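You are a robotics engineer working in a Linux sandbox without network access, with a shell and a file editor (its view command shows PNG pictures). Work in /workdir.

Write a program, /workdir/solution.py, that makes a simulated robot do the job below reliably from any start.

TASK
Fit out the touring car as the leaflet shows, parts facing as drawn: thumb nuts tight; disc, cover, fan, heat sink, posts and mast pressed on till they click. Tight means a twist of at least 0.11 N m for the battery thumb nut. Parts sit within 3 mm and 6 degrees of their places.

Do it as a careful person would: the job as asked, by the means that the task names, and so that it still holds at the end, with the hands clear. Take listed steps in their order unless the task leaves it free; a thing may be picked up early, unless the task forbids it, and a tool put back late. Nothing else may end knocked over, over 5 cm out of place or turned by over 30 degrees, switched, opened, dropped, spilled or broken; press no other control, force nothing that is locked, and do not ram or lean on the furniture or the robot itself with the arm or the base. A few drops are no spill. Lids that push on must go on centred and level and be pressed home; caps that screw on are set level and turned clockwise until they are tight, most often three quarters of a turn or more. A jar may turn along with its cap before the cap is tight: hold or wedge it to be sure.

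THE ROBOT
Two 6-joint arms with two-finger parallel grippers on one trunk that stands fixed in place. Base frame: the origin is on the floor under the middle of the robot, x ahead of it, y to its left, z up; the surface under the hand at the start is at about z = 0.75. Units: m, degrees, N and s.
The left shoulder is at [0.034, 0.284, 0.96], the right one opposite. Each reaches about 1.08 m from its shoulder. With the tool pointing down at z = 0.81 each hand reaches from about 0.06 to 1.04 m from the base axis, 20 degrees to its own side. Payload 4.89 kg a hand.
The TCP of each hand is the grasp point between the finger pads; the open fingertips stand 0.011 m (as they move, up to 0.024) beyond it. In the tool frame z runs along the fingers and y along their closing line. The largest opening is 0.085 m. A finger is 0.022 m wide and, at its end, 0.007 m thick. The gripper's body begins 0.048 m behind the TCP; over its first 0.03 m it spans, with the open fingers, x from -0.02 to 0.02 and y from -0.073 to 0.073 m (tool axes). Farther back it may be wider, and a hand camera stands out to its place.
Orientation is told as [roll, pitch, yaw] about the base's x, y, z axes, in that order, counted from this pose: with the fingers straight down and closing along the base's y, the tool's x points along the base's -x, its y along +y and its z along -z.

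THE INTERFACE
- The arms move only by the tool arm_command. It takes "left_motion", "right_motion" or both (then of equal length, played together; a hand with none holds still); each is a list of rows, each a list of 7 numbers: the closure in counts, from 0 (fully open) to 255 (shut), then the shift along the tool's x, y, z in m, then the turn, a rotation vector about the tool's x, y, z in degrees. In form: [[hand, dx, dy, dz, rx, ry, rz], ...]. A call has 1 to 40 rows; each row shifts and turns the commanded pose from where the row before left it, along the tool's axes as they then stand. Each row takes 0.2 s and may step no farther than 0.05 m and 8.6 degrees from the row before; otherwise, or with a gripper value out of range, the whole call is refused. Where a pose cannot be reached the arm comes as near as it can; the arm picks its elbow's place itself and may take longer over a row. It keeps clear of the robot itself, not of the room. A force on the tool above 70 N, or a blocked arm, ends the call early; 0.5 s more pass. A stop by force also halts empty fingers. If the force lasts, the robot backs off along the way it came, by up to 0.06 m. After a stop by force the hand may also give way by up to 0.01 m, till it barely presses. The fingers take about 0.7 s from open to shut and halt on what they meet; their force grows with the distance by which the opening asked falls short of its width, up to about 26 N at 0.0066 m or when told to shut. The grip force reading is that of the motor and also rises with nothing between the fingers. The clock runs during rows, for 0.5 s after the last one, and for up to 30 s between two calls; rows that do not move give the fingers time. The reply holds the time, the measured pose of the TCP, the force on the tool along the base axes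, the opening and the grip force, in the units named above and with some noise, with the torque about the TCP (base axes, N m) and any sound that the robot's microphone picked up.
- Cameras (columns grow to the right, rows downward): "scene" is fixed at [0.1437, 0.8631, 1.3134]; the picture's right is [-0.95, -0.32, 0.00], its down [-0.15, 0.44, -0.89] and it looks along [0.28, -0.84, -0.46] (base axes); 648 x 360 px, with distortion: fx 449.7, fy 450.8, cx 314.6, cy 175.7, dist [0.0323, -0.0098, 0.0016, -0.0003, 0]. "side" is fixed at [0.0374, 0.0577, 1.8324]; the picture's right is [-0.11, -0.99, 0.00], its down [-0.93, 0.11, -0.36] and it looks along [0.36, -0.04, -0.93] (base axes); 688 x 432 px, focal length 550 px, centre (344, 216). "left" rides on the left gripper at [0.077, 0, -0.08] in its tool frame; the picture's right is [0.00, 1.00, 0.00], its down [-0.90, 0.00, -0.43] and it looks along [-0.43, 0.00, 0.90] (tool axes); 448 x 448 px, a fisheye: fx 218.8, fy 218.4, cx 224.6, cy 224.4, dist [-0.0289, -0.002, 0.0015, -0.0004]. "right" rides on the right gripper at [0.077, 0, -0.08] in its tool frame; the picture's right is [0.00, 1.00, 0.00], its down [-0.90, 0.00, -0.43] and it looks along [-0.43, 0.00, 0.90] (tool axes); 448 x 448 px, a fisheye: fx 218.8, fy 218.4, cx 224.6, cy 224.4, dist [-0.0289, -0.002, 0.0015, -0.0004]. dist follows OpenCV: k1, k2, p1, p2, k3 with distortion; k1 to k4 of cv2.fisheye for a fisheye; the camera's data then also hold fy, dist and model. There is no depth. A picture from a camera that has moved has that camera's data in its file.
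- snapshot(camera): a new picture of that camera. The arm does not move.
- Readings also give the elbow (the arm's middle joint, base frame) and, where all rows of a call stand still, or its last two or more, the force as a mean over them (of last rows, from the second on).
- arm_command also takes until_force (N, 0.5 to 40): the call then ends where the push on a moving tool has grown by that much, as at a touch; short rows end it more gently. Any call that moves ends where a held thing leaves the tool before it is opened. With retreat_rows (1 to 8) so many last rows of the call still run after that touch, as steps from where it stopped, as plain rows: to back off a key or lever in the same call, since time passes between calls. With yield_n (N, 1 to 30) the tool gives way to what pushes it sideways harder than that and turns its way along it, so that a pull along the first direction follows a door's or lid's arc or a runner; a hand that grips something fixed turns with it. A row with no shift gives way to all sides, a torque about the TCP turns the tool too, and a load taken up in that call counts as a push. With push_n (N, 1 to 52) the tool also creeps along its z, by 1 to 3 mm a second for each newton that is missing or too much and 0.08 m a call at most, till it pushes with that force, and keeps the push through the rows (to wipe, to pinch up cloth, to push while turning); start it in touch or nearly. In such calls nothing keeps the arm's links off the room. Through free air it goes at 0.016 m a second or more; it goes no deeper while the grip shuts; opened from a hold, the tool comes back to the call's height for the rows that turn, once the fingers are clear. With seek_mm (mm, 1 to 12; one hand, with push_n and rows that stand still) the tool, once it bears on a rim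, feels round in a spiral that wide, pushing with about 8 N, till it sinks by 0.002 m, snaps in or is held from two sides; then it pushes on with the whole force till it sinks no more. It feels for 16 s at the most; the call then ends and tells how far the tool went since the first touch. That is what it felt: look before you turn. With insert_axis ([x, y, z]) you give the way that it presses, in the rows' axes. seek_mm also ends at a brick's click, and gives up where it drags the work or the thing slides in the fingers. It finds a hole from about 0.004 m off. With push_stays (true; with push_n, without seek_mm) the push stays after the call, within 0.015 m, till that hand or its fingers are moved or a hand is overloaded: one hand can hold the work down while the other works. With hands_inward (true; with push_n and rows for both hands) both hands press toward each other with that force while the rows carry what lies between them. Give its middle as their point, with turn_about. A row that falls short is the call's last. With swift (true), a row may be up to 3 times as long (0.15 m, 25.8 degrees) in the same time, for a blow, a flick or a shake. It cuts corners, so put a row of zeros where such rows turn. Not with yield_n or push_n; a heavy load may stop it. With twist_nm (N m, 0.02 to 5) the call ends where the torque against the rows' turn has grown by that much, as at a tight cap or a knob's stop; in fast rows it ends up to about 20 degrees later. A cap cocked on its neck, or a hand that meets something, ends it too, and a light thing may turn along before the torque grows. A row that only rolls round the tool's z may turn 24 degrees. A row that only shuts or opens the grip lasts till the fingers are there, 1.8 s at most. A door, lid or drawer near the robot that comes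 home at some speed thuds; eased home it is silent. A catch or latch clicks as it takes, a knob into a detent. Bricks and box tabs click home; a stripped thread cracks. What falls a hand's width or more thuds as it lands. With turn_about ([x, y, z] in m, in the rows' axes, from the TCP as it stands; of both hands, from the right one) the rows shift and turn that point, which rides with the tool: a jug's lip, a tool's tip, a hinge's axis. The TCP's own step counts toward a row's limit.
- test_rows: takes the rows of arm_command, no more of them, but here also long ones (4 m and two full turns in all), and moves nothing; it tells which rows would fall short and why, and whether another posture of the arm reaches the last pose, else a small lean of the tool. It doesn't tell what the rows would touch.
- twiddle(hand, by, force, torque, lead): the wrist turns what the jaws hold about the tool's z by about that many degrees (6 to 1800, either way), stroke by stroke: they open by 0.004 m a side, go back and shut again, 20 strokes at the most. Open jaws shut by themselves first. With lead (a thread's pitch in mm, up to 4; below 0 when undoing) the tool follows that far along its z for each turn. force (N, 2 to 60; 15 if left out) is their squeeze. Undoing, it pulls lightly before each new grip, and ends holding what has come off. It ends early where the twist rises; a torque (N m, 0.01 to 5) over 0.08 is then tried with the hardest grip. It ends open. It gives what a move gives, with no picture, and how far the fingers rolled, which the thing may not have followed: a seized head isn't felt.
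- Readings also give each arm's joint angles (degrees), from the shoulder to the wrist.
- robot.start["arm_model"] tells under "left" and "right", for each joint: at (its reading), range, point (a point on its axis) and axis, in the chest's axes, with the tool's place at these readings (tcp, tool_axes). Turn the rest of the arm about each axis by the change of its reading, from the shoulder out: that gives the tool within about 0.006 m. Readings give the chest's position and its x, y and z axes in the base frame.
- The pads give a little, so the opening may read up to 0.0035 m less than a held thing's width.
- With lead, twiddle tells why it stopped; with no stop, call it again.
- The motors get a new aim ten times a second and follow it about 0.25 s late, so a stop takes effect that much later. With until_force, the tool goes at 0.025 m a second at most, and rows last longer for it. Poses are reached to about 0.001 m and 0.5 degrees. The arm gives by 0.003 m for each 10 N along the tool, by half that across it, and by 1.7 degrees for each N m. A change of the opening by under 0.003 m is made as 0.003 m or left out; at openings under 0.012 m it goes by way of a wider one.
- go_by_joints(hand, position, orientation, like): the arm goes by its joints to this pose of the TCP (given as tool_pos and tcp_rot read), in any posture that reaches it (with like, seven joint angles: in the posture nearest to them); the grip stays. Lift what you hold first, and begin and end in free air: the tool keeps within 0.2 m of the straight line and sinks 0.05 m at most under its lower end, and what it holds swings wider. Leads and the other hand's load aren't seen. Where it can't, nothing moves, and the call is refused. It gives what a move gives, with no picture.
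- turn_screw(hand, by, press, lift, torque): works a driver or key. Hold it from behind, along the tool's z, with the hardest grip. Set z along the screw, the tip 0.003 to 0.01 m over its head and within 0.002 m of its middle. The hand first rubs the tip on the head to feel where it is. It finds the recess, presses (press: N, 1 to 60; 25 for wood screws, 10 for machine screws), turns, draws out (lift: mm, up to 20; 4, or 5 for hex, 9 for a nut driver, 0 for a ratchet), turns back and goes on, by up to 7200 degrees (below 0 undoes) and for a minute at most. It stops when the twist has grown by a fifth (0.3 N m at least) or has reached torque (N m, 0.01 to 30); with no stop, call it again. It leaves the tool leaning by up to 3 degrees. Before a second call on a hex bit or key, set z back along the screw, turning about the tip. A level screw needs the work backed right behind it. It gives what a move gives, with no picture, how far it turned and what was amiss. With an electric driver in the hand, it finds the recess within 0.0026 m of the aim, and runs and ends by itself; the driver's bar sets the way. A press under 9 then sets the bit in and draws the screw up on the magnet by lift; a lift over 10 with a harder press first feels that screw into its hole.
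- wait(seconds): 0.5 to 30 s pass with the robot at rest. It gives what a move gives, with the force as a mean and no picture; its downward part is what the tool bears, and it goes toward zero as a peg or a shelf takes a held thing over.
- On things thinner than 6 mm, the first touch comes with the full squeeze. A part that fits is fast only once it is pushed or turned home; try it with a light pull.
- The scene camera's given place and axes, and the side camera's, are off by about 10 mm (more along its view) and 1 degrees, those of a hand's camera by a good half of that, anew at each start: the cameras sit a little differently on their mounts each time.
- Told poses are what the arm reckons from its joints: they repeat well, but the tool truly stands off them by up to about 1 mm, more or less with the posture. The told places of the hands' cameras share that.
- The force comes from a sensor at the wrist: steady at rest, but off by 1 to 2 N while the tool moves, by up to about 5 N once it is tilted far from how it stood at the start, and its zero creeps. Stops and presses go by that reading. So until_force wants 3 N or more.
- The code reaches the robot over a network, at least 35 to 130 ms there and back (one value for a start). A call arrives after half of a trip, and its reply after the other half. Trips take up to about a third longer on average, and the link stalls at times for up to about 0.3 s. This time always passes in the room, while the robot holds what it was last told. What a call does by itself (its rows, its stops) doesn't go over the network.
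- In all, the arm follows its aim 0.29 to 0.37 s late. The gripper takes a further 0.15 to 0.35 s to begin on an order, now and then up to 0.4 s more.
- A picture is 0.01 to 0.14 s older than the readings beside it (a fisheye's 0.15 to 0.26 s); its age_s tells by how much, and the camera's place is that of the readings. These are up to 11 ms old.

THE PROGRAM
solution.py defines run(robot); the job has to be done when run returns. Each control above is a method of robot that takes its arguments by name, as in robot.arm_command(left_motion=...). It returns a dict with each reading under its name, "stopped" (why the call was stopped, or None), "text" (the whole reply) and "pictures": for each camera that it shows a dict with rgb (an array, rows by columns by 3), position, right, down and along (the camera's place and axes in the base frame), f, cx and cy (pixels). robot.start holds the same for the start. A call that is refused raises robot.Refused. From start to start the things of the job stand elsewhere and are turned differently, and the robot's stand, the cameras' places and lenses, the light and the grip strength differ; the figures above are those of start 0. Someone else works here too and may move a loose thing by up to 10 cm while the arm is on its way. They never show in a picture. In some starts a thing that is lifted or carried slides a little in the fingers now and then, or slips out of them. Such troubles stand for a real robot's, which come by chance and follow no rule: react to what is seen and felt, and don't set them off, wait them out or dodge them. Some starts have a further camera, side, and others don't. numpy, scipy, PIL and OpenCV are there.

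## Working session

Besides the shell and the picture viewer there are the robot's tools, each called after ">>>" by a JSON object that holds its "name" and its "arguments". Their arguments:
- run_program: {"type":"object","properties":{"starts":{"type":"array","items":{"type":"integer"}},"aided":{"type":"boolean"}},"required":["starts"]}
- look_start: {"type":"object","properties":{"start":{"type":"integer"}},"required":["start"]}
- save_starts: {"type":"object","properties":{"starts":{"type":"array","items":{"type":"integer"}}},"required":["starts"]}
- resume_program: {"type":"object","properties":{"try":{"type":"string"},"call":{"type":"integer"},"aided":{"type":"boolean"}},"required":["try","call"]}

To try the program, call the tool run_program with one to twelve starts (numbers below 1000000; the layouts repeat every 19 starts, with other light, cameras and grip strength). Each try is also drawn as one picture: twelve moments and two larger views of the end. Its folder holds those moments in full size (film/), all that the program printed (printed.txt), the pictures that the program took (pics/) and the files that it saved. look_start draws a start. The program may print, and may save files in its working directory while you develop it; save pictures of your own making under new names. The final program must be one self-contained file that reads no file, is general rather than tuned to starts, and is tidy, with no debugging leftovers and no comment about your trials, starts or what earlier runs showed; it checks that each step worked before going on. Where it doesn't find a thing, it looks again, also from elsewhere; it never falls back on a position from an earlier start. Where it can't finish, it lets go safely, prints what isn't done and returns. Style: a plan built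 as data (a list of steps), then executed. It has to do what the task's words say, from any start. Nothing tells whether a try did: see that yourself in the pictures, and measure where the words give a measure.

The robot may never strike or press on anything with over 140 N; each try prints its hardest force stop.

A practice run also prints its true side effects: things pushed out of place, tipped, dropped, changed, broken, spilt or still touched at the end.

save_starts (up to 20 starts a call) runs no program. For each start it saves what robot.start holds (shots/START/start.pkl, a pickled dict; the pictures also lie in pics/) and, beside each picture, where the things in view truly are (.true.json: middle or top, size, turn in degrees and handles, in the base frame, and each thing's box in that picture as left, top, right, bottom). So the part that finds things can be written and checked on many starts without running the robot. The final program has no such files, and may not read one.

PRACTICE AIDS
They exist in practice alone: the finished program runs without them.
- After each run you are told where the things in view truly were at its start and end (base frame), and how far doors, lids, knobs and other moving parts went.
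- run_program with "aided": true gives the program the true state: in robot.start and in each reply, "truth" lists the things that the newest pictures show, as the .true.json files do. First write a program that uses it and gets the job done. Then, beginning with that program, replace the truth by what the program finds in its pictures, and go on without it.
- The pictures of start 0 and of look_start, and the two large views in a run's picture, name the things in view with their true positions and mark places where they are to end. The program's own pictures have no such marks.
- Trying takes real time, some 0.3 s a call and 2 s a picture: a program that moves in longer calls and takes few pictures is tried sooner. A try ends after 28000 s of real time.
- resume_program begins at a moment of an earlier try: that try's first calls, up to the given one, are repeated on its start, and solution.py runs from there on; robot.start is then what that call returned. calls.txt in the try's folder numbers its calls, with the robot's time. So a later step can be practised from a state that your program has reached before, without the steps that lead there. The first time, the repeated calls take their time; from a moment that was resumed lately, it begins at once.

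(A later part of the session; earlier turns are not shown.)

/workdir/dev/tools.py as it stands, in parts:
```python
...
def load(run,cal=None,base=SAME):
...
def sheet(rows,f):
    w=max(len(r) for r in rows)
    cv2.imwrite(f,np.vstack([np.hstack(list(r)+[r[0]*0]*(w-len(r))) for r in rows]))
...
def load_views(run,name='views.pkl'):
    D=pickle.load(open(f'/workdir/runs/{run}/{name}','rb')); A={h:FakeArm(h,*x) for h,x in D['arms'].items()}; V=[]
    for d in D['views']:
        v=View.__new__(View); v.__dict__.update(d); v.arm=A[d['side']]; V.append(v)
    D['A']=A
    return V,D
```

```bash
cd /workdir && cat src/50_planning.py src/55_calibration.py src/60_cell.py
```

```text
# ---------------------------------------------------------------------------------------------
# Keeping clear: the scene as points, routes and viewpoints
# ---------------------------------------------------------------------------------------------

CLOUD_LEVELS = (0, 48, 1.5), (48, 115, 4.0), (115, 330, 10.0)
ARM_RADIUS = 68.0


@dataclass(eq=False)
class Part:
    """One part, where it was last seen, and the seat that it has been fitted to."""
    kind: Kind
    pose: np.ndarray = None
    seat: object = None

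    @property
    def place(self):
        return self.pose[:3, 3]


@dataclass
class Scene:
    parts: list
    leaflet: np.ndarray = None

    def things(self, without=None):
        """Everything that stands on the bench, as solids with their poses."""
        fixed = [(CAR, SAME), (FIXTURES, SAME), (BIN, SAME), (LEAFLET, self.leaflet)]
        loose = [(part.kind.solid, part.pose) for part in self.parts if part is not without]
        return [(solid, pose) for solid, pose in fixed + loose if pose is not None]

    def cloud(self, centre, without=None, levels=CLOUD_LEVELS):
        """Points on the bench and its things, the sparser the farther they are from a centre."""
        (x0, x1), (y0, y1) = BOARD
        points = [moved(pose, solid.cloud) for solid, pose in self.things(without)]
        points += [np.linspace((*a, 0), (*b, 0), 600) for a, b in
                   (((x0, y0), (x1, y0)), ((x0, y1), (x1, y1)), ((x0, y0), (x0, y1)), ((x1, y0), (x1, y1)))]
        points, chosen = np.vstack(points), []
        for near, far, step in levels:
            steps = np.arange(-far, far, step)
            floor = centre + np.stack(np.meshgrid(steps, steps, [0]), -1).reshape(-1, 3)
            floor[:, 2] = ground(floor)
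            ring = np.vstack([points, floor])
            distance = length(ring - centre)
            ring = ring[(distance >= near) & (distance < far)]
            chosen.append(ring[np.unique(np.floor(ring / step) @ (1, 2e3, 4e6), return_index=True)[1]])
        return np.vstack(chosen).astype(np.float32)


def headroom(tool, cloud, blocks, margin):
    """How far the hand can advance from a pose before it comes within a margin of a cloud."""
    x, y, z = moved(inverse(tool).astype(np.float32), cloud).T
    y, least = np.abs(y), np.inf
    near = (np.abs(x) < 115) & (y < 90)
    x, y, z = x[near], y[near], z[near]
    for x0, x1, y0, y1, front, extra in blocks.tolist():
        room = margin + extra
        inside = (x > x0 - room) & (x < x1 + room) & (y > y0 - room) & (y < y1 + room)
        least = min(least, z[inside].min(initial=np.inf) - front - min(margin, 1 + margin ** 2 / 12) - extra)
    return least


def lean_of(tool):
    """The tilt that takes a hand from pointing straight down to this pose, as a rotation vector."""
    axis = np.cross(-Z, tool[:3, 2])
    return unit(axis) * np.degrees(np.arctan2(length(axis), -tool[2, 2]))


def spin_of(tool):
    return signed_angle(-X, (turn(lean_of(tool), -1) @ tool)[:3, 0], Z)


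def hand_pose(place, spin, lean=(0, 0, 0)):
    return placed(turn(lean) @ turn(Z, spin) @ HAND_DOWN, place)


def raised(pose, height):
    return shift(z=height) @ pose


def sweep(start, end, spin):
    """Poses from one to another, close together, the hand spinning by so many degrees."""
    leans, first = np.array([lean_of(start), lean_of(end)]), spin_of(start)
    count = max(length(end[:3, 3] - start[:3, 3]) / 22, np.hypot(spin, length(leans[1] - leans[0])) / 8, 1)
    return [hand_pose(start[:3, 3] + share * (end - start)[:3, 3], first + share * spin,
                      leans[0] + share * (leans[1] - leans[0]))
            for share in np.linspace(0, 1, int(np.ceil(count)) + 1)[1:]]


class Planner:
    """Finds poses and ways for one arm that keep it off the scene, the wall and the other arm."""

    def __init__(self, scene, arm, other):
        self.scene, self.arm, self.other = scene, arm, other

    def joints(self, tool, beside=None):
        """The joint angles for a pose in which the arm's links are free, or None."""
        posture = self.arm.posture(tool)
        if posture is None:
            return None
        angles, (elbow, forearm, wrist) = posture
        links = np.vstack([np.linspace(elbow, forearm, 5), (forearm + wrist) / 2, wrist])
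        gaps = [links[:, 0] - WALL_X, links[:, 2] - 40, BIN.clearance(links),
                TRUNK.clearance(moved(inverse(self.arm.base), links))]
        if self.scene.leaflet is not None:
            gaps.append(LEAFLET.clearance(moved(inverse(self.scene.leaflet), links)))
        if beside is not None:
            gaps.append(length(np.vstack([links, tool[:3, 3]])[:, None] - beside) - ARM_RADIUS)
        return angles if min(gap.min() for gap in gaps) > ARM_RADIUS else None

    def other_links(self):
        tool = self.other.tool
        elbow, forearm, wrist = self.other.posture(tool, slack=-5)[1]
        return np.vstack([np.linspace(elbow, forearm, 5), np.linspace(wrist, tool[:3, 3], 4),
                          (tool @ self.other.mount)[:3, 3]])

    def route(self, goal, load=None):
        """The lowest free way to a pose. A load is a part with the hand's pose in its frame."""
        start, blocks = self.arm.tool, hand_blocks(self.arm.opening, self.arm.opening)
        if load:
            corners = moved(inverse(load[1]), load[0].kind.solid.corners)
            low, high = corners.min(0), corners.max(0)
            blocks = np.vstack([blocks, (low[0], high[0], 0, max(-low[1], high[1]), high[2], 0)])
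        middle = (start[:3, 3] + goal[:3, 3]) / 2
        reach = length(goal[:3, 3] - middle) + 330
        cloud = self.scene.cloud(middle, load and load[0], [(0, reach, 7.0)])
        beside, first, last = self.other_links(), self.arm.posture(start, slack=-5)[0], self.joints(goal)
        if last is None:
            raise Trouble("the pose is out of reach")
        expected = (last - first) @ (self.arm.linkage.axes[:, 2] * (1, 0, 0, 0, 0, 1))
        spin = wrapped(spin_of(goal) - spin_of(start), expected)

        def free(way):
            for pose in way:
                away = min(length(pose[:3, 3] - end[:3, 3]) for end in (start, goal))
                if away > 3 and (self.joints(pose, beside) is None
                                 or headroom(pose, cloud, blocks, min(10, away / 3)) < 0):
                    return False
            return True

        direct = sweep(start, goal, spin)
        if free(direct):
            return direct
        for rise, inward in sorted(product(range(0, 280, 20), (0, 70, 150)), key=sum):
            height = min(start[2, 3], goal[2, 3]) + rise
            up, over = (shift(0, inward * (end[1, 3] < 60), max(height - end[2, 3], 0)) @ end for end in (start, goal))
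            legs = sweep(start, up, 0), sweep(up, over, spin), sweep(over, goal, 0)
            if all(map(free, legs[::-1])):
                return sum(legs, [])
        raise Trouble("there is no free way")

    def effort(self, tool, angles, since):
        """What it takes to get to a pose from some joint angles, in about seconds."""
        return np.abs(angles - since).max() / 40 + length(tool[:3, 3] - self.arm.tool[:3, 3]) / 400

    def viewpoints(self, target, size, nearest, slants, part):
        """Hand poses that show a place of some size, or a part there, from no nearer than a distance."""
        cloud = self.scene.cloud(target, levels=[(0, 130, 5.0), (130, 430, 10.0)])
        screens = self.scene.things(part)
        blocks, beside = hand_blocks(WIDE_OPEN, WIDE_OPEN), self.other_links()
        sight, found = turn(Y, -18)[:3, 2], []
        spots = target + size * np.array([0 * X, X / 2, -X / 2, Y / 2, -Y / 2])
        for spin, slant in product(range(0, 360, 30), slants):
            facing = turn(Z, spin) @ HAND_DOWN @ turn(Y, 18 - slant)
            for distance in nearest + np.array([0, 18, 40, 70, 110]):
                tool = placed(facing, target - facing[:3, :3] @ (distance * sight + CAMERA_MOUNT[:3, 3]))
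                angles = self.joints(tool, beside) if headroom(tool, cloud, blocks, 9) > 3 else None
                if angles is not None:
                    eye = (tool @ CAMERA_MOUNT)[:3, 3]
                    found.append(Viewpoint(tool, angles, eye, 1 - hidden(eye, spots, screens).mean()))
                    break
        return found


@dataclass(eq=False)
class Viewpoint:
    tool: np.ndarray
    angles: np.ndarray
    eye: np.ndarray
    in_sight: float


# ---------------------------------------------------------------------------------------------
# Finding the bench, and how each camera sits on its hand
# ---------------------------------------------------------------------------------------------

BOARD_HEIGHT = 766.0


def plan_grid(xs, ys, z):
    return np.stack(np.meshgrid(xs, ys, [z], indexing="ij"), -1)[:, :, 0]


def rough_bench(views, step=6.0):
    """The bench's pose in the base frame: where a blue board on a wooden table fits the views best."""
    grid = plan_grid(np.arange(-500, 1700, step), np.arange(-1100, 1100, step), BOARD_HEIGHT)
    blueness = np.zeros(grid.shape[:2], np.float32)
    for view in views:
        pixels = view.project(grid)
        colours = view.sample(pixels)
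        brightness = colours.mean(-1)
        tint = (colours[..., 2] - colours[..., 0]) / (3 * brightness + 60)
        seen = view.covers(pixels, 0.02) & (brightness > 0.5 * np.percentile(view.rgb, 75))
        blueness += seen * np.clip((tint + 0.05) / 0.08, -1, 1)
    reach, fits = np.arange(-600, 600, step), []
    for heading in np.arange(0, 360, 1.5):
        local = moved(turn(Z, -heading), plan_grid(reach, reach, 0))
        wood = within(local, ((-520, 420), (-230, TABLE[1][1]))) & ~within(local, MAT)
        board = within(local, BOARD) & ~within(local, ((-160, 200), (-110, 95)))
        pattern = (1.0 * board - (wood & ~within(local, BOARD))).astype(np.float32)
        _, score, _, (j, i) = cv2.minMaxLoc(cv2.matchTemplate(blueness, pattern, cv2.TM_CCORR))
        fits.append((score, heading, i, j))
    _, heading, i, j = max(fits)
    return placed(turn(Z, heading), grid[i, j] + (600, 600, 0))


def calibrate(arm, views, solids, spreads):
    """Fit an arm's view of the bench and its camera's mount; tell what share of the edges agree."""
    stiffness = np.diag(1 / np.square([5, 5, 5, 0.8, 0.8, 0.8, 40, 40, 3, 0.02, 0.02, 5]))
    for spread_px in spreads:
        contours, jacobians, reach = [], [], 2 * spread_px + 1
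        for view, solid in product(views, solids):
            contour = Contour(view, solid, SAME, [view.hand, (WHEELS, SAME)], reach)
            contours.append(contour)
            jacobians.append(np.c_[-twist_jacobian(contour, view.camera), twist_jacobian(contour, SAME)])
        for view in views[:6] if spread_px < 2 else []:
            contour = Contour(view, finger_pads(view.opening), view.tool, (), reach)
            contours.append(contour)
            jacobians.append(np.pad(-twist_jacobian(contour, view.camera), ((0, 0), (0, 6))))
        bench = inverse(arm.base)
        level = placed(turn(Z, signed_angle(X, bench[:3, 0], Z)), (*bench[:2, 3], BOARD_HEIGHT))
        pull = stiffness @ np.r_[twist_between(arm.mount, CAMERA_MOUNT), twist_between(bench, level)]
        change, _ = solve_steps(contours, jacobians, stiffness, pull, spread_px * np.array([1, 0.8, 0.7, 0.7]))
        arm.mount, arm.base = twisted(arm.mount, change[:6]), inverse(twisted(bench, change[6:]))
    found, total = np.sum([contour.support() for contour in contours], 0)
    return found / total


def find_leaflet(views):
    """The pose of the leaflet on its stand behind the board: a white sheet on a darker table."""
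    def border(inset):
        corners = np.array([(-211, 200), (-211, 0), (211, 0), (211, 200)]) + inset * np.array(
            [(1, 0), (1, 1), (-1, 1), (-1, 0)])
        flat = np.vstack([np.linspace(a, b, 14) for a, b in zip(corners, corners[1:])])
        return moved(LEAFLET.prisms[0].frame, np.c_[flat, 0 * flat[:, 0]])

    headings = np.array([turn(Z, heading) for heading in range(-36, 37, 3)])
    places = plan_grid(range(-240, 240, 12), range(-330, -110, 10), TABLE_TOP + 3).reshape(-1, 3)
    scores = np.zeros((len(headings), len(places)))
    for view in views:
        paleness = view.rgb.min(2).astype(np.float32)
        paleness = cv2.blur(np.minimum(paleness / np.percentile(paleness, 95), 1), (5, 5))
        for heading, row in zip(headings, scores):
            inner, outer = (view.project(places[:, None] + moved(heading, border(inset))) for inset in (12, -12))
            row += ((view.sample(inner, paleness) - view.sample(outer, paleness)) * view.covers(outer, 0.03)).sum(1)
    best_heading, best_place = np.unravel_index(scores.argmax(), scores.shape)
    return refine(LEAFLET, placed(headings[best_heading], places[best_place]), views,
                  lambda view: [view.hand, (CAR, SAME)], (5, 3, 1.5), (20, 20, 0.3, 0.1, 0.1, 5))


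# ---------------------------------------------------------------------------------------------
# The work cell: getting about and looking
# ---------------------------------------------------------------------------------------------

PARKS = {"left": hand_pose((380, 500, 1150), 0), "right": hand_pose((330, -350, 1170), 0)}
SURVEY_COLUMNS = {"left": (380, 270, 140, 0), "right": (-140, -280, -420)}
SURVEY_ROWS = (200, 40, -150)


class Cell:
    """Both arms and what they know of the bench. One arm works while the other is parked."""

    def __init__(self, robot, scene):
        self.robot, self.scene = robot, scene
        self.arms = [Arm(robot, side) for side in ("left", "right")]
        self.planners = {arm: Planner(scene, arm, other) for arm, other in (self.arms, self.arms[::-1])}
        self.parked = set()

    def park(self, arm):
        if arm not in self.parked:
            arm.follow(self.planners[arm].route(arm.base @ PARKS[arm.side]))
            self.parked.add(arm)

    def call_up(self, arm):
        """Give an arm the bench to itself."""
        self.park(self.planners[arm].other)
        self.parked.discard(arm)
        return self.planners[arm]

    def go(self, arm, goal, load=None):
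        arm.follow(self.call_up(arm).route(goal, load))

    def look(self, arm, target, size, nearest, count, slants=(20, 42), part=None):
        """Pictures of a place from directions that differ, are open and are easy to get to."""
        planner, views = self.call_up(arm), []
        if arm.opening < WIDE_OPEN - 2:
            arm.set_opening(WIDE_OPEN)
        choices = planner.viewpoints(np.asarray(target, float), size, nearest, slants, part)

        def merit(choice):
            sight = unit(choice.eye - target)
            apart = min([length(sight - unit(view.eye - target)) for view in views], default=0)
            return (4 * choice.in_sight + 3 * min(apart, 0.9) - length(choice.eye - target) / 60
                    - 0.25 * planner.effort(choice.tool, choice.angles, angles))

        while choices and len(views) < count:
            angles = arm.posture(arm.tool, slack=-5)[0]
            choice = max(choices, key=merit)
            choices.remove(choice)
            try:
                way = planner.route(choice.tool)
            except Trouble:
                continue
            arm.follow(way)
            views.append(arm.picture())
        return views

    def get_bearings(self):
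        """Find the bench and the leaflet, calibrate both cameras and picture the whole bench."""
        first = [View(self.robot.start["pictures"][arm.side], arm) for arm in self.arms]
        base = inverse(rough_bench(first))
        for arm in self.arms:
            arm.base = base
        self.scene.leaflet = find_leaflet(first)
        survey = []
        for arm in self.arms:
            views = self.look(arm, (0, 20, 42), 60, 200, 6, (8, 30))
            calibrate(arm, views, [BOARD_TOP], (9, 6, 3))
            calibrate(arm, views, [BOARD_TOP, BAY_TOPS], (1.5, 1.0))
            self.scene.leaflet = find_leaflet(first + views)
            columns = SURVEY_COLUMNS[arm.side]
            for index, x in enumerate(sorted(columns, key=abs)):
                for y in SURVEY_ROWS[::(-1) ** index]:
                    views += self.look(arm, (x, y, 0), 30, 215, 1, (18,))
            print(arm.side, calibrate(arm, views, [BOARD_TOP, BAY_TOPS], (1.0, 0.8)))
            survey += views
        return survey
```

```bash
cd /workdir && cat dev/tools.py dev/fake.py dev/x_base.py dev/x_survey.py build.py py; ls runs runs/008_start3 runs/008_start3/pics | head -100
```

```text
import sys,os; sys.path.insert(0,'/workdir/dev')
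os.environ['OPENBLAS_NUM_THREADS']='1'
from lib import *
import pickle, time
np.set_printoptions(suppress=True,linewidth=170,precision=2)
class FakeArm:
    def __init__(s,side,base=SAME,mount=CAMERA_MOUNT): s.side,s.base,s.mount=side,base,mount
    def read(s,n): return np.array(s.reading[f'{s.side}_{n}'],float)
    @property
    def opening(s): return 1000*float(s.read('width'))
def load(run,cal=None,base=SAME):
    L=pickle.load(open(f'/workdir/runs/{run}/log.pkl','rb')); out=[]
    C=pickle.load(open(f'/workdir/runs/{cal}/calib.pkl','rb')) if cal else dict(left=np.zeros(6),right=np.zeros(6))
    A={h:FakeArm(h,base,CAMERA_MOUNT@shift(*(1000*C[h][:3]))@turn(np.degrees(C[h][3:]))) for h in ('left','right')}
    for l in L:
        h=list(l['pictures'])[0]; A[h].reading=l
        v=View(l['pictures'][h],A[h]); v.side=h
        v.tag=l['tag']; out.append(v)
    return out
T0=shift(543.2,25,766)@turn(Z,89.94)
def nearest(V,c,k):
    c=np.array(c,float); s=[]
    for v in V:
        uv=v.project(c); ok=length(uv-224)<190 and (uv[1]<250 or (uv[1]<320 and abs(uv[0]-224)<40 and v.opening>80))
        s.append(length(c-v.eye) if ok else 9e9)
    return [V[i] for i in np.argsort(s)[:k] if s[i]<9e9]
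def gam(i,g=0.75): return (255*(i/255.)**g).astype(np.uint8)
def overlay(v,items,c,size,n=300,screens=(),dots=True):
    c=np.array(c,float); uv=v.project(c); half=max(8,int(size/2/length(c-v.eye)*219)); k=n/(2*half)
    o=np.round(uv)-half
    M=np.array([[k,0,-k*o[0]],[0,k,-k*o[1]]]); im=gam(cv2.warpAffine(v.rgb[:,:,::-1].copy(),M,(n,n),flags=cv2.INTER_CUBIC))
    for solid,pose in items:
        ct=Contour(v,solid,pose,screens)
        m,w=ct.match(np.zeros(len(ct.pixels)),0.8)
        for p,ww,sh in zip(ct.pixels,w,ct.share):
            q=(p-o)*k
            if dots: cv2.circle(im,(int(q[0]*8),int(q[1]*8)),7,(0,255,0) if ww>0.35*sh else (0,0,255),-1,cv2.LINE_AA,3)
    return im
def sheet(rows,f):
    w=max(len(r) for r in rows)
    cv2.imwrite(f,np.vstack([np.hstack(list(r)+[r[0]*0]*(w-len(r))) for r in rows]))
def fit_params(make,params,insts,free=None,spreads=(3,2,1.2,0.8,0.8),sd=3.0,doubt=(10,10,10,30,30,30),per_view=0.0,screens=lambda v:(),step=1.0):
    """insts: list of [pose, views]; fits poses and shared dims"""
    names=list(free if free is not None else params); p0=dict(params); P=dict(params)
    for sp in spreads:
        S=Solid(make(**P),step); D=[]
        base=np.vstack([np.array([[*a,*b] for a,b,_,_ in pr.edges()]) for pr in S.prisms])
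        for nme in names:
            S2=make(**{**P,nme:P[nme]+0.01}); D.append((np.vstack([np.array([[*a,*b] for a,b,_,_ in pr.edges()]) for pr in S2])-base)/0.01)
        D=np.array(D).reshape(len(names),len(base),6); nv=sum(len(vs) for _,vs in insts) if per_view else 0
        n=len(names)+6*len(insts)+2*nv; cs=[];Js=[];iv=0
        ab=base[:,3:]-base[:,:3]; ll=(ab*ab).sum(1)+1e-9
        for i,(pose,vs) in enumerate(insts):
            for v in vs:
                c=Contour(v,S,pose,screens(v),2*sp+1); J=np.zeros((len(c.pixels),n))
                J[:,len(names)+6*i:len(names)+6*i+6]=twist_jacobian(c,pose)
                if len(c.pixels):
                    t=np.clip((c.local@ab.T-(base[:,:3]*ab).sum(1))/ll,0,1)
                    d2=(c.local**2).sum(1)[:,None]-2*(c.local@base[:,:3].T+t*(c.local@ab.T))+(base[:,:3]**2).sum(1)+2*t*(base[:,:3]*ab).sum(1)+t*t*ll
                    e=d2.argmin(1); tt=t[np.arange(len(e)),e][:,None]
                    dP=D[:,e,:3]*(1-tt)+D[:,e,3:]*tt
                    J[:,:len(names)]=(dP*(c.pull@pose[:3,:3])).sum(2).T
                    if per_view: J[:,n-2*nv+2*iv:n-2*nv+2*iv+2]=c.normal
                iv+=1; cs.append(c);Js.append(J)
        st=np.diag(1/np.square(np.r_[[sd]*len(names),list(doubt)*len(insts),[per_view]*2*nv]))
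        pull=np.zeros(n); pull[:len(names)]=[(p0[k]-P[k])/sd**2 for k in names]
        ch,M=solve_steps(cs,Js,st,pull,sp*np.array([1,.8,.7,.7]))
        for j,k in enumerate(names): P[k]+=ch[j]
        for i,I in enumerate(insts): I[0]=twisted(I[0],ch[len(names)+6*i:len(names)+6*i+6])
    s=np.sqrt(np.diag(np.linalg.inv(M)))
    print(' '.join(f'{k}={P[k]:.2f}'+('?' if s[j]>0.25 else '') for j,k in enumerate(names)))
    return P,Solid(make(**P),step)
def show_pose(T): return f'{T[:3,3]} rot {Rotation.from_matrix(T[:3,:3]).as_euler("xyz",degrees=True)}'
def load_views(run,name='views.pkl'):
    D=pickle.load(open(f'/workdir/runs/{run}/{name}','rb')); A={h:FakeArm(h,*x) for h,x in D['arms'].items()}; V=[]
    for d in D['views']:
        v=View.__new__(View); v.__dict__.update(d); v.arm=A[d['side']]; V.append(v)
    D['A']=A
    return V,D
"""Kinematic stand-in for the robot: checks planning without the simulator."""
from tools import *
class FakeRobot:
    class Refused(Exception): pass
    def __init__(s,i):
        s.start=pickle.load(open(f'/workdir/shots/{i}/start.pkl','rb')); s.r=dict(s.start); s.t=0; s.calls=0
        s.T={h:Arm(s,h).tool for h in('left','right')}
    def arm_command(s,left_motion=None,right_motion=None,**k):
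        h='left' if left_motion else 'right'; rows=left_motion or right_motion; assert len(rows)<=40
        for r in rows:
            assert length(np.array(r[1:4]))<=.05 and length(np.array(r[4:]))<=8.6,r
            s.T[h]=twisted(s.T[h],np.r_[1000*np.array(r[1:4]),r[4:]])
        s.t+=.2*len(rows)+.7; s.calls+=1; s.r=dict(s.r); T=s.T[h]@inverse(HAND_DOWN)
        s.r[h+'_tool_pos']=T[:3,3]/1000; s.r[h+'_tcp_rot']=Rotation.from_matrix(T[:3,:3]).as_euler('xyz',degrees=True)
        s.r[h+'_width']=np.interp(rows[-1][0],[0,100,170,215,255],[85.1,52.3,28.2,13.2,0])/1000; s.r['stopped']=None; s.r['t']=s.t
        return s.r
    def snapshot(s,camera):
        p=dict(s.start['pictures'][camera]); C=s.T[camera]@CAMERA_MOUNT; p['right'],p['down'],p['along']=C[:3,:3].T
        return dict(pictures={camera:p})
import pickle, time, traceback
np.set_printoptions(suppress=True,linewidth=170,precision=2)
def show_pose(T): return f'{T[:3,3]} rot {Rotation.from_matrix(T[:3,:3]).as_euler("xyz",degrees=True)}'
def dump_views(views,name='views.pkl',**more):
    out=[{**{k:x for k,x in v.__dict__.items() if k in('told','opening','rgb','focal','centre','bend','tag')},'side':v.arm.side} for v in views]
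    pickle.dump(dict(views=out,arms={v.arm.side:(v.arm.base,v.arm.mount) for v in views},**more),open(name,'wb'))
def run(robot):
    t=time.time(); c=Cell(robot,Scene([]))
    V=c.get_bearings()
    for a in c.arms: print(a.side,twist_between(CAMERA_MOUNT,a.mount),show_pose(inverse(a.base)))
    print(show_pose(c.scene.leaflet),len(V),time.time()-t,time.process_time(),a.reading['t'])
    dump_views(V,leaflet=c.scene.leaflet,truth=robot.start.get('truth'))
import glob,sys
src=''.join(open(f).read() for f in sorted(glob.glob('/workdir/src/*.py'))).rstrip()+'\n'
open('/workdir/dev/lib.py','w').write(src)
if len(sys.argv)>1:
    extra='' if sys.argv[1]=='final' else '\n\n'+''.join(open(f).read() for f in sys.argv[1:])
    open('/workdir/solution.py','w').write(src+extra)
#!/bin/bash
cd /workdir; python3 build.py; OPENBLAS_NUM_THREADS=1 PYTHONPATH=$PYTHONPATH:/workdir/dev:/workdir/tmp exec python3 "$@"
runs:
002_start5
003_start0
004_start0
005_start0
006_start0
006_start11
007_start0
008_start0
008_start1
008_start12
008_start14
008_start16
008_start17
008_start18
008_start2
008_start3
008_start5
008_start7
008_start9

runs/008_start3:
calls.txt
film
film.png
pics
printed.txt
solution.py
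views.pkl

runs/008_start3/pics:
000_left.json
000_left.png
000_right.json
000_right.png
000_scene.json
000_scene.png
000_side.json
000_side.png
004_left.json
004_left.png
007_left.json
007_left.png
009_left.json
009_left.png
012_left.json
012_left.png
014_left.json
014_left.png
016_left.json
016_left.png
019_left.json
019_left.png
021_left.json
021_left.png
024_left.json
024_left.png
026_left.json
026_left.png
029_left.json
029_left.png
031_left.json
031_left.png
033_left.json
033_left.png
036_left.json
036_left.png
038_left.json
038_left.png
040_left.json
040_left.png
043_left.json
043_left.png
045_left.json
045_left.png
050_right.json
050_right.png
052_right.json
052_right.png
055_right.json
055_right.png
058_right.json
058_right.png
060_right.json
060_right.png
062_right.json
062_right.png
065_right.json
065_right.png
067_right.json
067_right.png
070_right.json
070_right.png
072_right.json
072_right.png
075_right.json
075_right.png
077_right.json
077_right.png
079_right.json
```

View /workdir/start0/pics/000_side.png

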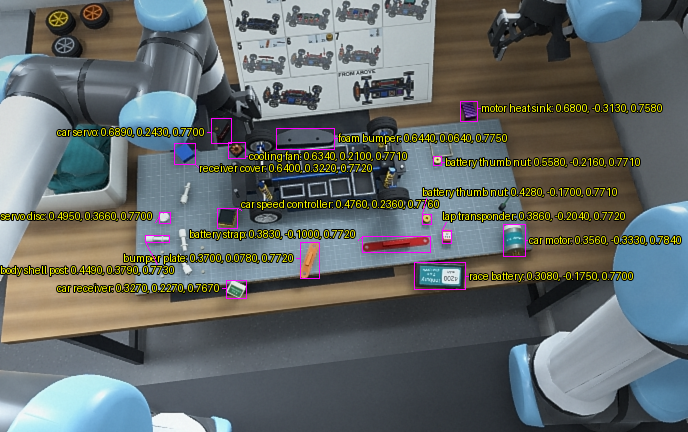

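```bash
cd /workdir && cat > tmp/over.py <<'E'
from tools import *
import glob
V,D=load_views('008_start3')
R=[v for v in V if v.arm.side=='right']
im=[cv2.imread('runs/008_start3/pics/000_right.png')]+[v.rgb[:,:,::-1] for v in (R[0],R[3],R[7],R[9],R[11])]
sheet([im[:3],im[3:]],'tmp/o.png')
for i in range(19):
    s=pickle.load(open(f'shots/{i}/start.pkl','rb'))
    print(i,[(k,round(float((p['rgb'].min(2)>=250).mean()),3),int(np.median(p['rgb']))) for k,p in s['pictures'].items()])
E
./py tmp/over.py
```

```text
0 [('scene', 0.0, 113), ('right', 0.03, 101), ('left', 0.001, 100), ('side', 0.0, 97)]
1 [('scene', 0.0, 104), ('right', 0.0, 82), ('left', 0.003, 93), ('side', 0.033, 128)]
2 [('scene', 0.0, 115), ('right', 0.018, 118), ('left', 0.054, 126), ('side', 0.088, 138)]
3 [('scene', 0.012, 112), ('right', 0.588, 254), ('left', 0.0, 97), ('side', 0.003, 115)]
4 [('scene', 0.002, 112), ('right', 0.0, 95), ('left', 0.0, 82), ('side', 0.004, 103)]
5 [('scene', 0.027, 120), ('right', 0.021, 101), ('left', 0.031, 114), ('side', 0.0, 111)]
6 [('scene', 0.021, 121), ('right', 0.0, 105), ('left', 0.043, 126), ('side', 0.01, 118)]
7 [('scene', 0.0, 116), ('right', 0.0, 96), ('left', 0.0, 84), ('side', 0.0, 117)]
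8 [('scene', 0.045, 128), ('right', 0.014, 110), ('left', 0.031, 115), ('side', 0.026, 128)]
9 [('scene', 0.001, 107), ('right', 0.011, 92), ('left', 0.003, 103), ('side', 0.017, 126)]
10 [('scene', 0.024, 129), ('right', 0.013, 114), ('left', 0.0, 101), ('side', 0.02, 125)]
11 [('scene', 0.0, 107), ('right', 0.007, 101), ('left', 0.026, 113), ('side', 0.023, 112)]
12 [('scene', 0.0, 130), ('right', 0.0, 101), ('left', 0.0, 110), ('side', 0.003, 121)]
13 [('scene', 0.0, 132), ('right', 0.083, 148), ('left', 0.046, 127), ('side', 0.023, 127)]
14 [('scene', 0.015, 123), ('right', 0.001, 98), ('left', 0.005, 115), ('side', 0.032, 129)]
15 [('scene', 0.027, 102), ('right', 0.004, 102), ('left', 0.0, 92), ('side', 0.009, 113)]
16 [('scene', 0.008, 125), ('right', 0.004, 97), ('left', 0.015, 101), ('side', 0.07, 139)]
17 [('scene', 0.023, 132), ('right', 0.018, 106), ('left', 0.013, 102), ('side', 0.004, 116)]
18 [('scene', 0.0, 125), ('right', 0.007, 90), ('left', 0.001, 92), ('side', 0.0, 106)]
```

View /workdir/tmp/o.png

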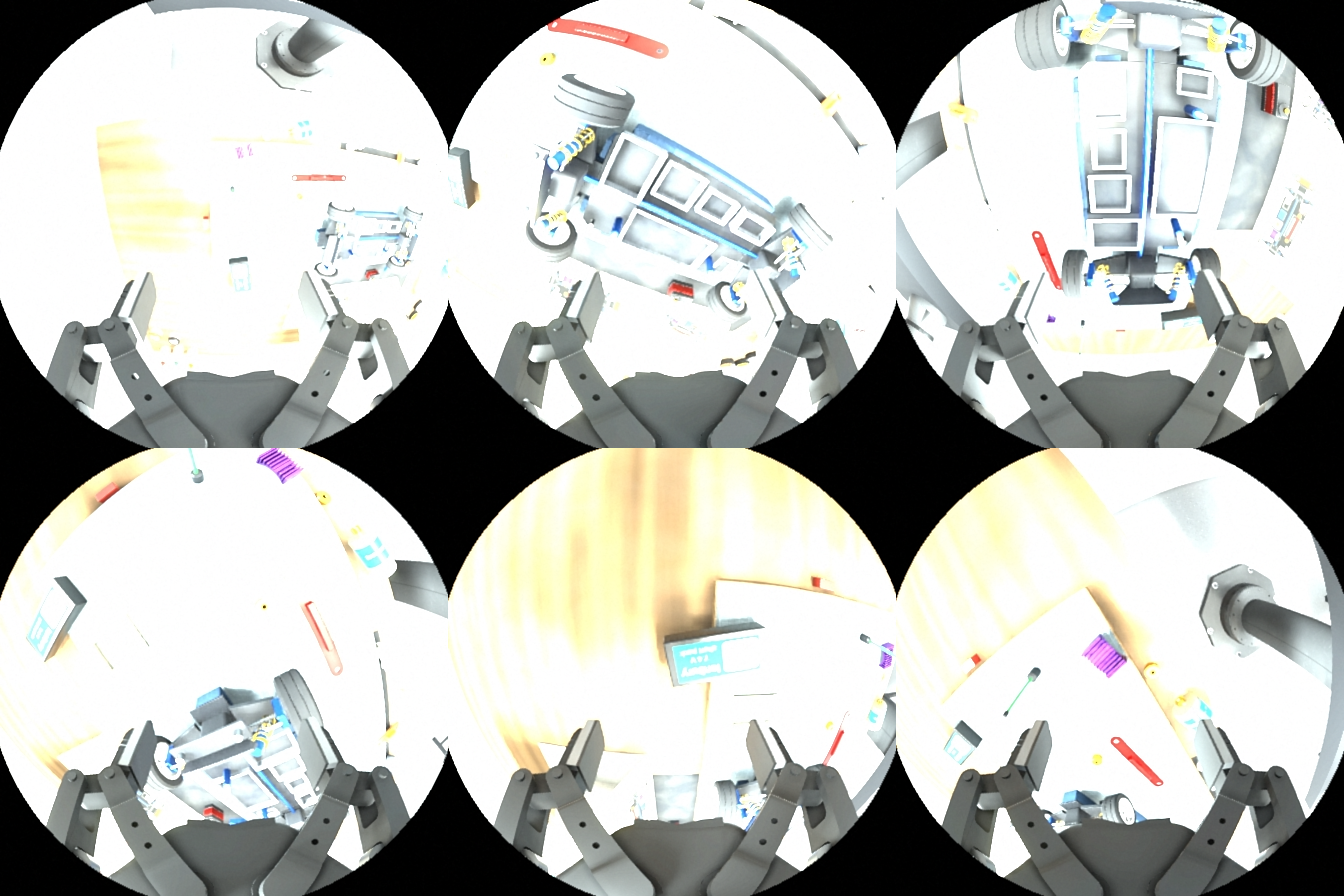

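>>> {"name": "save_starts", "arguments": {"starts": [22,41,60,79,100,101,102,103,104,105,106,107,108,109,110,111,112,113,114,115]}}

```text
shots/22: start.pkl, pics/000_scene.true.json, pics/000_right.true.json, pics/000_left.true.json, pics/000_side.true.json
shots/41: start.pkl, pics/000_scene.true.json, pics/000_right.true.json, pics/000_left.true.json, pics/000_side.true.json
shots/60: start.pkl, pics/000_scene.true.json, pics/000_right.true.json, pics/000_left.true.json, pics/000_side.true.json
shots/79: start.pkl, pics/000_scene.true.json, pics/000_right.true.json, pics/000_left.true.json, pics/000_side.true.json
shots/100: start.pkl, pics/000_scene.true.json, pics/000_right.true.json, pics/000_left.true.json, pics/000_side.true.json
shots/101: start.pkl, pics/000_scene.true.json, pics/000_right.true.json, pics/000_left.true.json, pics/000_side.true.json
shots/102: start.pkl, pics/000_scene.true.json, pics/000_right.true.json, pics/000_left.true.json, pics/000_side.true.json
shots/103: start.pkl, pics/000_scene.true.json, pics/000_right.true.json, pics/000_left.true.json, pics/000_side.true.json
shots/104: start.pkl, pics/000_scene.true.json, pics/000_right.true.json, pics/000_left.true.json, pics/000_side.true.json
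shots/105: start.pkl, pics/000_scene.true.json, pics/000_right.true.json, pics/000_left.true.json, pics/000_side.true.json
shots/106: start.pkl, pics/000_scene.true.json, pics/000_right.true.json, pics/000_left.true.json, pics/000_side.true.json
shots/107: start.pkl, pics/000_scene.true.json, pics/000_right.true.json, pics/000_left.true.json, pics/000_side.true.json
shots/108: start.pkl, pics/000_scene.true.json, pics/000_right.true.json, pics/000_left.true.json, pics/000_side.true.json
shots/109: start.pkl, pics/000_scene.true.json, pics/000_right.true.json, pics/000_left.true.json, pics/000_side.true.json
shots/110: start.pkl, pics/000_scene.true.json, pics/000_right.true.json, pics/000_left.true.json, pics/000_side.true.json
shots/111: start.pkl, pics/000_scene.true.json, pics/000_right.true.json, pics/000_left.true.json, pics/000_side.true.json
shots/112: start.pkl, pics/000_scene.true.json, pics/000_right.true.json, pics/000_left.true.json, pics/000_side.true.json
shots/113: start.pkl, pics/000_scene.true.json, pics/000_right.true.json, pics/000_left.true.json, pics/000_side.true.json
shots/114: start.pkl, pics/000_scene.true.json, pics/000_right.true.json, pics/000_left.true.json, pics/000_side.true.json
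shots/115: start.pkl, pics/000_scene.true.json, pics/000_right.true.json, pics/000_left.true.json, pics/000_side.true.json
```

```bash
cd /workdir && cat > tmp/over.py <<'E'
from tools import *
for i in [3,22,41,60,79]+list(range(100,116)):
    s=pickle.load(open(f'shots/{i}/start.pkl','rb'))
    print(i,i%19,[(k,round(float((p['rgb'].min(2)>=250).mean()),2),int(np.median(p['rgb']))) for k,p in s['pictures'].items()], s['right_tool_pos'],s['left_tool_pos'])
E
./py tmp/over.py; python3 -c "
import json
for i in (3,22,41):
    d=json.load(open(f'/workdir/shots/{i}/pics/000_side.true.json'))
    print(str(d)[:700])
"
```

```text
3 3 [('scene', 0.01, 112), ('right', 0.59, 254), ('left', 0.0, 97), ('side', 0.0, 115)] [0.5444, -0.3952, 1.1115] [0.5499, 0.1092, 1.1314]
22 3 [('scene', 0.01, 119), ('right', 0.02, 103), ('left', 0.05, 129), ('side', 0.0, 108)] [0.5292, -0.3858, 1.0631] [0.5913, 0.1537, 1.0999]
41 3 [('scene', 0.0, 104), ('right', 0.01, 94), ('left', 0.0, 87), ('side', 0.03, 124)] [0.6247, -0.512, 1.0502] [0.6131, 0.0777, 1.039]
60 3 [('scene', 0.0, 120), ('right', 0.0, 95), ('left', 0.0, 94), ('side', 0.05, 120)] [0.5223, -0.4035, 1.0384] [0.5487, 0.1162, 1.0455]
79 3 [('scene', 0.0, 107), ('right', 0.02, 111), ('left', 0.05, 113), ('side', 0.0, 103)] [0.6143, -0.5004, 1.0514] [0.6066, 0.1453, 1.0923]
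100 5 [('scene', 0.04, 126), ('right', 0.0, 100), ('left', 0.0, 91), ('side', 0.0, 116)] [0.5432, -0.3691, 1.0852] [0.6106, 0.2061, 1.0727]
101 6 [('scene', 0.03, 128), ('right', 0.0, 80), ('left', 0.03, 89), ('side', 0.0, 91)] [0.5217, -0.2039, 1.1028] [0.5266, 0.1919, 1.1316]
102 7 [('scene', 0.01, 118), ('right', 0.0, 109), ('left', 0.07, 129), ('side', 0.06, 134)] [0.5587, -0.312, 1.1351] [0.5489, 0.1133, 1.1137]
103 8 [('scene', 0.03, 98), ('right', 0.0, 99), ('left', 0.0, 87), ('side', 0.01, 118)] [0.6482, -0.4814, 1.1043] [0.5565, 0.066, 1.0701]
104 9 [('scene', 0.0, 125), ('right', 0.01, 91), ('left', 0.0, 86), ('side', 0.02, 118)] [0.5108, -0.2313, 1.1232] [0.5071, 0.2402, 1.1358]
105 10 [('scene', 0.01, 132), ('right', 0.0, 105), ('left', 0.0, 101), ('side', 0.03, 123)] [0.4834, -0.3575, 1.122] [0.5589, 0.0459, 1.0827]
106 11 [('scene', 0.01, 108), ('right', 0.0, 93), ('left', 0.0, 90), ('side', 0.04, 106)] [0.6485, -0.2067, 1.0714] [0.5157, 0.2197, 1.0729]
107 12 [('scene', 0.06, 122), ('right', 0.0, 106), ('left', 0.01, 107), ('side', 0.0, 116)] [0.4918, -0.3533, 1.1251] [0.5458, 0.127, 1.1079]
108 13 [('scene', 0.01, 119), ('right', 0.01, 92), ('left', 0.03, 110), ('side', 0.04, 103)] [0.6817, -0.2378, 1.0449] [0.5348, 0.1688, 1.0861]
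109 14 [('scene', 0.0, 107), ('right', 0.01, 106), ('left', 0.0, 92), ('side', 0.0, 98)] [0.545, -0.4888, 1.1328] [0.4683, 0.0749, 1.1437]
110 15 [('scene', 0.02, 123), ('right', 0.01, 102), ('left', 0.02, 93), ('side', 0.05, 127)] [0.5671, -0.4326, 1.0845] [0.4691, 0.0702, 1.1387]
111 16 [('scene', 0.0, 99), ('right', 0.0, 112), ('left', 0.0, 104), ('side', 0.03, 118)] [0.6395, -0.3127, 1.0921] [0.5234, 0.2, 1.127]
112 17 [('scene', 0.0, 109), ('right', 0.01, 91), ('left', 0.04, 115), ('side', 0.01, 124)] [0.6855, -0.2483, 1.0373] [0.5699, 0.2026, 1.1336]
113 18 [('scene', 0.0, 119), ('right', 0.02, 96), ('left', 0.0, 102), ('side', 0.01, 110)] [0.5552, -0.2819, 1.0458] [0.5109, 0.2309, 1.0677]
114 0 [('scene', 0.0, 113), ('right', 0.0, 102), ('left', 0.0, 97), ('side', 0.03, 133)] [0.5221, -0.3037, 1.0427] [0.5343, 0.1695, 1.0937]
115 1 [('scene', 0.0, 120), ('right', 0.0, 93), ('left', 0.0, 103), ('side', 0.0, 105)] [0.5614, -0.3175, 1.1108] [0.6119, 0.1965, 1.0406]
{'time_s': 0.0, 'things': [{'name': 'car servo', 'centre': [0.842, 0.066, 0.77], 'size': [0.04, 0.02, 0.041], 'yaw': 94.0, 'tilt': 0, 'foot_top_z': [0.75, 0.791], 'box': [272, 103, 290, 117]}, {'name': 'car receiver', 'centre': [0.449, -0.005, 0.758], 'size': [0.03, 0.022, 0.016], 'yaw': -124.0, 'tilt': 180, 'foot_top_z': [0.75, 0.766], 'box': [296, 268, 313, 284]}, {'name': 'car speed controller', 'centre': [0.775, 0.181, 0.776], 'size': [0.034, 0.032, 0.021], 'yaw': -27.0, 'tilt': 0, 'foot_top_z': [0.766, 0.787], 'box': [220, 124, 241, 144]}, {'name': 'car motor', 'centre': [0.457, -0.241, 0.768], 'size': [0.036, 0.06, 0.036], 'yaw': -162.0, 'tilt': 0, 'foot_top_z': [0.75, 0.786], 'box': [
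{'time_s': 0.0, 'things': [{'name': 'car servo', 'centre': [0.842, 0.066, 0.77], 'size': [0.04, 0.02, 0.041], 'yaw': 94.0, 'tilt': 0, 'foot_top_z': [0.75, 0.791], 'box': [242, 119, 264, 136]}, {'name': 'car receiver', 'centre': [0.449, -0.005, 0.758], 'size': [0.03, 0.022, 0.016], 'yaw': -124.0, 'tilt': 180, 'foot_top_z': [0.75, 0.766], 'box': [293, 298, 312, 315]}, {'name': 'car speed controller', 'centre': [0.775, 0.181, 0.776], 'size': [0.034, 0.032, 0.021], 'yaw': -27.0, 'tilt': 0, 'foot_top_z': [0.766, 0.787], 'box': [201, 151, 211, 160]}, {'name': 'car motor', 'centre': [0.457, -0.241, 0.768], 'size': [0.036, 0.06, 0.036], 'yaw': -162.0, 'tilt': 0, 'foot_top_z': [0.75, 0.786], 'box': [
{'time_s': 0.0, 'things': [{'name': 'car servo', 'centre': [0.842, 0.066, 0.77], 'size': [0.04, 0.02, 0.041], 'yaw': 94.0, 'tilt': 0, 'foot_top_z': [0.75, 0.791], 'box': [339, 106, 355, 123]}, {'name': 'car receiver', 'centre': [0.449, -0.005, 0.758], 'size': [0.03, 0.022, 0.016], 'yaw': -124.0, 'tilt': 180, 'foot_top_z': [0.75, 0.766], 'box': [274, 237, 286, 251]}, {'name': 'car speed controller', 'centre': [0.775, 0.181, 0.776], 'size': [0.034, 0.032, 0.021], 'yaw': -27.0, 'tilt': 0, 'foot_top_z': [0.766, 0.787], 'box': [294, 100, 306, 117]}, {'name': 'car motor', 'centre': [0.457, -0.241, 0.768], 'size': [0.036, 0.06, 0.036], 'yaw': -162.0, 'tilt': 0, 'foot_top_z': [0.75, 0.786], 'box': [
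```

```bash
cd /workdir; head -c 2500 tmp/fit1.py; cat > tmp/t.py <<'E'
from tools import *
V,D=load_views('008_start12')
T=D['truth']; print(type(T)); 
for t in (T['things'] if isinstance(T,dict) else T): print({k:v for k,v in t.items() if k not in('box',)})
E
./py tmp/t.py
```

```text
from tools import *
V=load('007_start0','007_start0')+load('006_start0','007_start0')
V=[v for v in V if v.tag!='finger']
def T(x,y,z,yaw): return shift(x,y,z)@turn(Z,yaw)
AY=turn(X,-90)
def cover(a,b,h): return [box('blue',a,b,h)]
def esc(a,b,h,m,a2,b2,a3,b3): return [box('yellow',a,b,(-h/2,m)),box('black',a2,b2,(m,h/2)),box('slate',a3,b3,(h/2,h/2+.05))]
def fan(a,h,d,d2): return [box('black',a,a,h),rod('orange',d,(h/2,h/2+.05)),rod('black',d2,(h/2,h/2+.1))]
def lap(a,b,h,la,lb): return [box('red',a,b,h),box('white',la,lb,(h/2,h/2+.05))]
def nut(d,h,d2): return [rod('brass',d,h),rod('hole',d2,(-h/2-.05,h/2+.05))]
def disc(d,h,d2,m): return [rod('white',d,(m,h/2)),rod('white',d2,(-h/2,m))]
def plate(L,w,t,ra,rb,h,s,d): return [slab('orange',arc(0,L/2-w/2,w/2,0,180,8)+arc(0,w/2-L/2,w/2,180,360,8),(-h/2,t-h/2)),box('orange',ra,rb,(t-h/2,h/2))]+[rod('hole',d,(t-h/2,t-h/2+.05),shift(0,k*s/2)) for k in (1,-1)]
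def servo(a,b,z1,z2,z3,sx,d,z4,d2): return [box('black',a,b,(-20.5,z1)),box('red',a,b,(z1,z2)),box('black',a,b,(z2,z3)),rod('black',d,(z3,z4),shift(sx)),rod('brass',d2,(z4,20.5),shift(sx))]
def sink(a,b,h): return [box('purple',a,b,h)]
def motor(d,y0,y1,y2,y3,y4,d2,p0,p1,d3): return [rod('white',d2,(y0,y1),AY),rod('steel',d,(y1,y2),AY),rod('teal',d,(y2,y3),AY),rod('steel',d,(y3,y4),AY),rod('steel',3,(y4,p0),AY),rod('brass',d3,(p0,p1),AY)]
def post(d,z0,z1,d2,z2,z3,d3): return [rod('white',d,(-z0,z1)),rod('white',d2,(z1,z0)),rod('white',d3,(z2,z3))]
def battery(a,b,h,la,lb,w0,w1,wb): return [box('black',a,b,h),box('teal',la,lb,(h/2,h/2+.05)),box('white',(w0,w1),wb,(h/2,h/2+.1))]
def mast(d,z1,d2,z2,d3,z3): return [rod('black',d,(0,z1)),rod('green',d2,(z1,z2)),rod('black',d3,(z2,z3))]
def rx(a,b,h): return [box('cream',a,b,h)]
def foam(h,x0,x1,y1,cx,cy,r,hx,a1): return [slab('foam',[(x1,-y1),(x1,y1)]+arc(cx,cy,r,a1,180,5)+arc(cx,-cy,r,180,360-a1,5),h)]+[rod('hole',7,(h/2,h/2+.05),shift(hx,k*30)) for k in (1,-1)]
jobs=dict(
foam=(foam,dict(h=18,x0=-18,x1=18,y1=28,cx=-6,cy=54,r=12,hx=-4,a1=25),[T(644,64,775,-4)],150),
battery=(battery,dict(a=96,b=47,h=25,la=80,lb=38,w0=-38,w1=-6,wb=31),[T(308,-175,770,81)@turn(X,-21)],120),
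rx=(rx,dict(a=30,b=22,h=16),[T(311,286,765,150)@turn(Y,90)],50),

cover=(cover,dict(a=37,b=29,h=13),[T(640,322,772.5,32)],55),
esc=(esc,dict(a=34,b=32,h=21,m=4,a2=31,b2=31,a3=26,b3=26),[T(476,236,776.5,165)],55),
fan=(fan,dict(a=25,h=11,d=23,d2=9),[T(634,210,771.5,129)],45),
lap=(lap,dict(a=17,b=24,h=12,la=14,lb=14),[T(386,-204,772,82)],40<class 'list'>
{'name': 'car servo', 'centre': [0.441, 0.228, 0.76], 'size': [0.04, 0.02, 0.041], 'yaw': 65.0, 'tilt': 90, 'foot_top_z': [0.75, 0.77]}
{'name': 'car receiver', 'centre': [0.839, 0.051, 0.758], 'size': [0.03, 0.022, 0.016], 'yaw': -79.0, 'tilt': 0, 'foot_top_z': [0.75, 0.766]}
{'name': 'car speed controller', 'centre': [0.77, 0.153, 0.776], 'size': [0.034, 0.032, 0.021], 'yaw': -4.0, 'tilt': 0, 'foot_top_z': [0.766, 0.787]}
{'name': 'car motor', 'centre': [0.868, -0.29, 0.768], 'size': [0.036, 0.06, 0.036], 'yaw': 164.0, 'tilt': 155, 'foot_top_z': [0.744, 0.792]}
{'name': 'race battery', 'centre': [0.719, -0.513, 0.772], 'size': [0.096, 0.047, 0.025], 'yaw': 52.0, 'tilt': 10, 'foot_top_z': [0.75, 0.793]}
{'name': 'battery strap', 'centre': [0.511, -0.238, 0.772], 'size': [0.138, 0.018, 0.012], 'yaw': -109.0, 'tilt': 0, 'foot_top_z': [0.766, 0.778]}
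{'name': 'foam bumper', 'centre': [0.529, 0.051, 0.775], 'size': [0.036, 0.132, 0.018], 'yaw': -53.0, 'tilt': 0, 'foot_top_z': [0.766, 0.784]}
{'name': 'bumper plate', 'centre': [0.464, -0.074, 0.756], 'size': [0.018, 0.078, 0.012], 'yaw': 4.0, 'tilt': 121, 'foot_top_z': [0.745, 0.767]}
{'name': 'lap transponder', 'centre': [0.445, -0.262, 0.756], 'size': [0.017, 0.024, 0.012], 'yaw': 60.0, 'tilt': 0, 'foot_top_z': [0.75, 0.762]}
{'name': 'servo disc', 'centre': [0.856, 0.179, 0.754], 'size': [0.02, 0.02, 0.009], 'yaw': -65.0, 'tilt': 0, 'foot_top_z': [0.75, 0.759]}
{'name': 'receiver cover', 'centre': [0.775, 0.252, 0.772], 'size': [0.037, 0.029, 0.013], 'yaw': -86.0, 'tilt': 0, 'foot_top_z': [0.766, 0.779]}
{'name': 'cooling fan', 'centre': [0.478, 0.156, 0.762], 'size': [0.025, 0.025, 0.011], 'yaw': -97.0, 'tilt': 90, 'foot_top_z': [0.75, 0.775]}
{'name': 'motor heat sink', 'centre': [0.795, -0.389, 0.774], 'size': [0.037, 0.026, 0.016], 'yaw': 57.0, 'tilt': 0, 'foot_top_z': [0.766, 0.782]}
{'name': 'battery thumb nut', 'centre': [0.638, -0.235, 0.771], 'size': [0.016, 0.016, 0.011], 'yaw': 83.0, 'tilt': 0, 'foot_top_z': [0.766, 0.777]}
{'name': 'battery thumb nut', 'centre': [0.79, -0.28, 0.773], 'size': [0.016, 0.016, 0.011], 'yaw': 152.0, 'tilt': 90, 'foot_top_z': [0.763, 0.784]}
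{'name': 'body shell post', 'centre': [0.588, 0.235, 0.773], 'size': [0.014, 0.014, 0.046], 'yaw': -104.0, 'tilt': 89, 'foot_top_z': [0.763, 0.783]}
```

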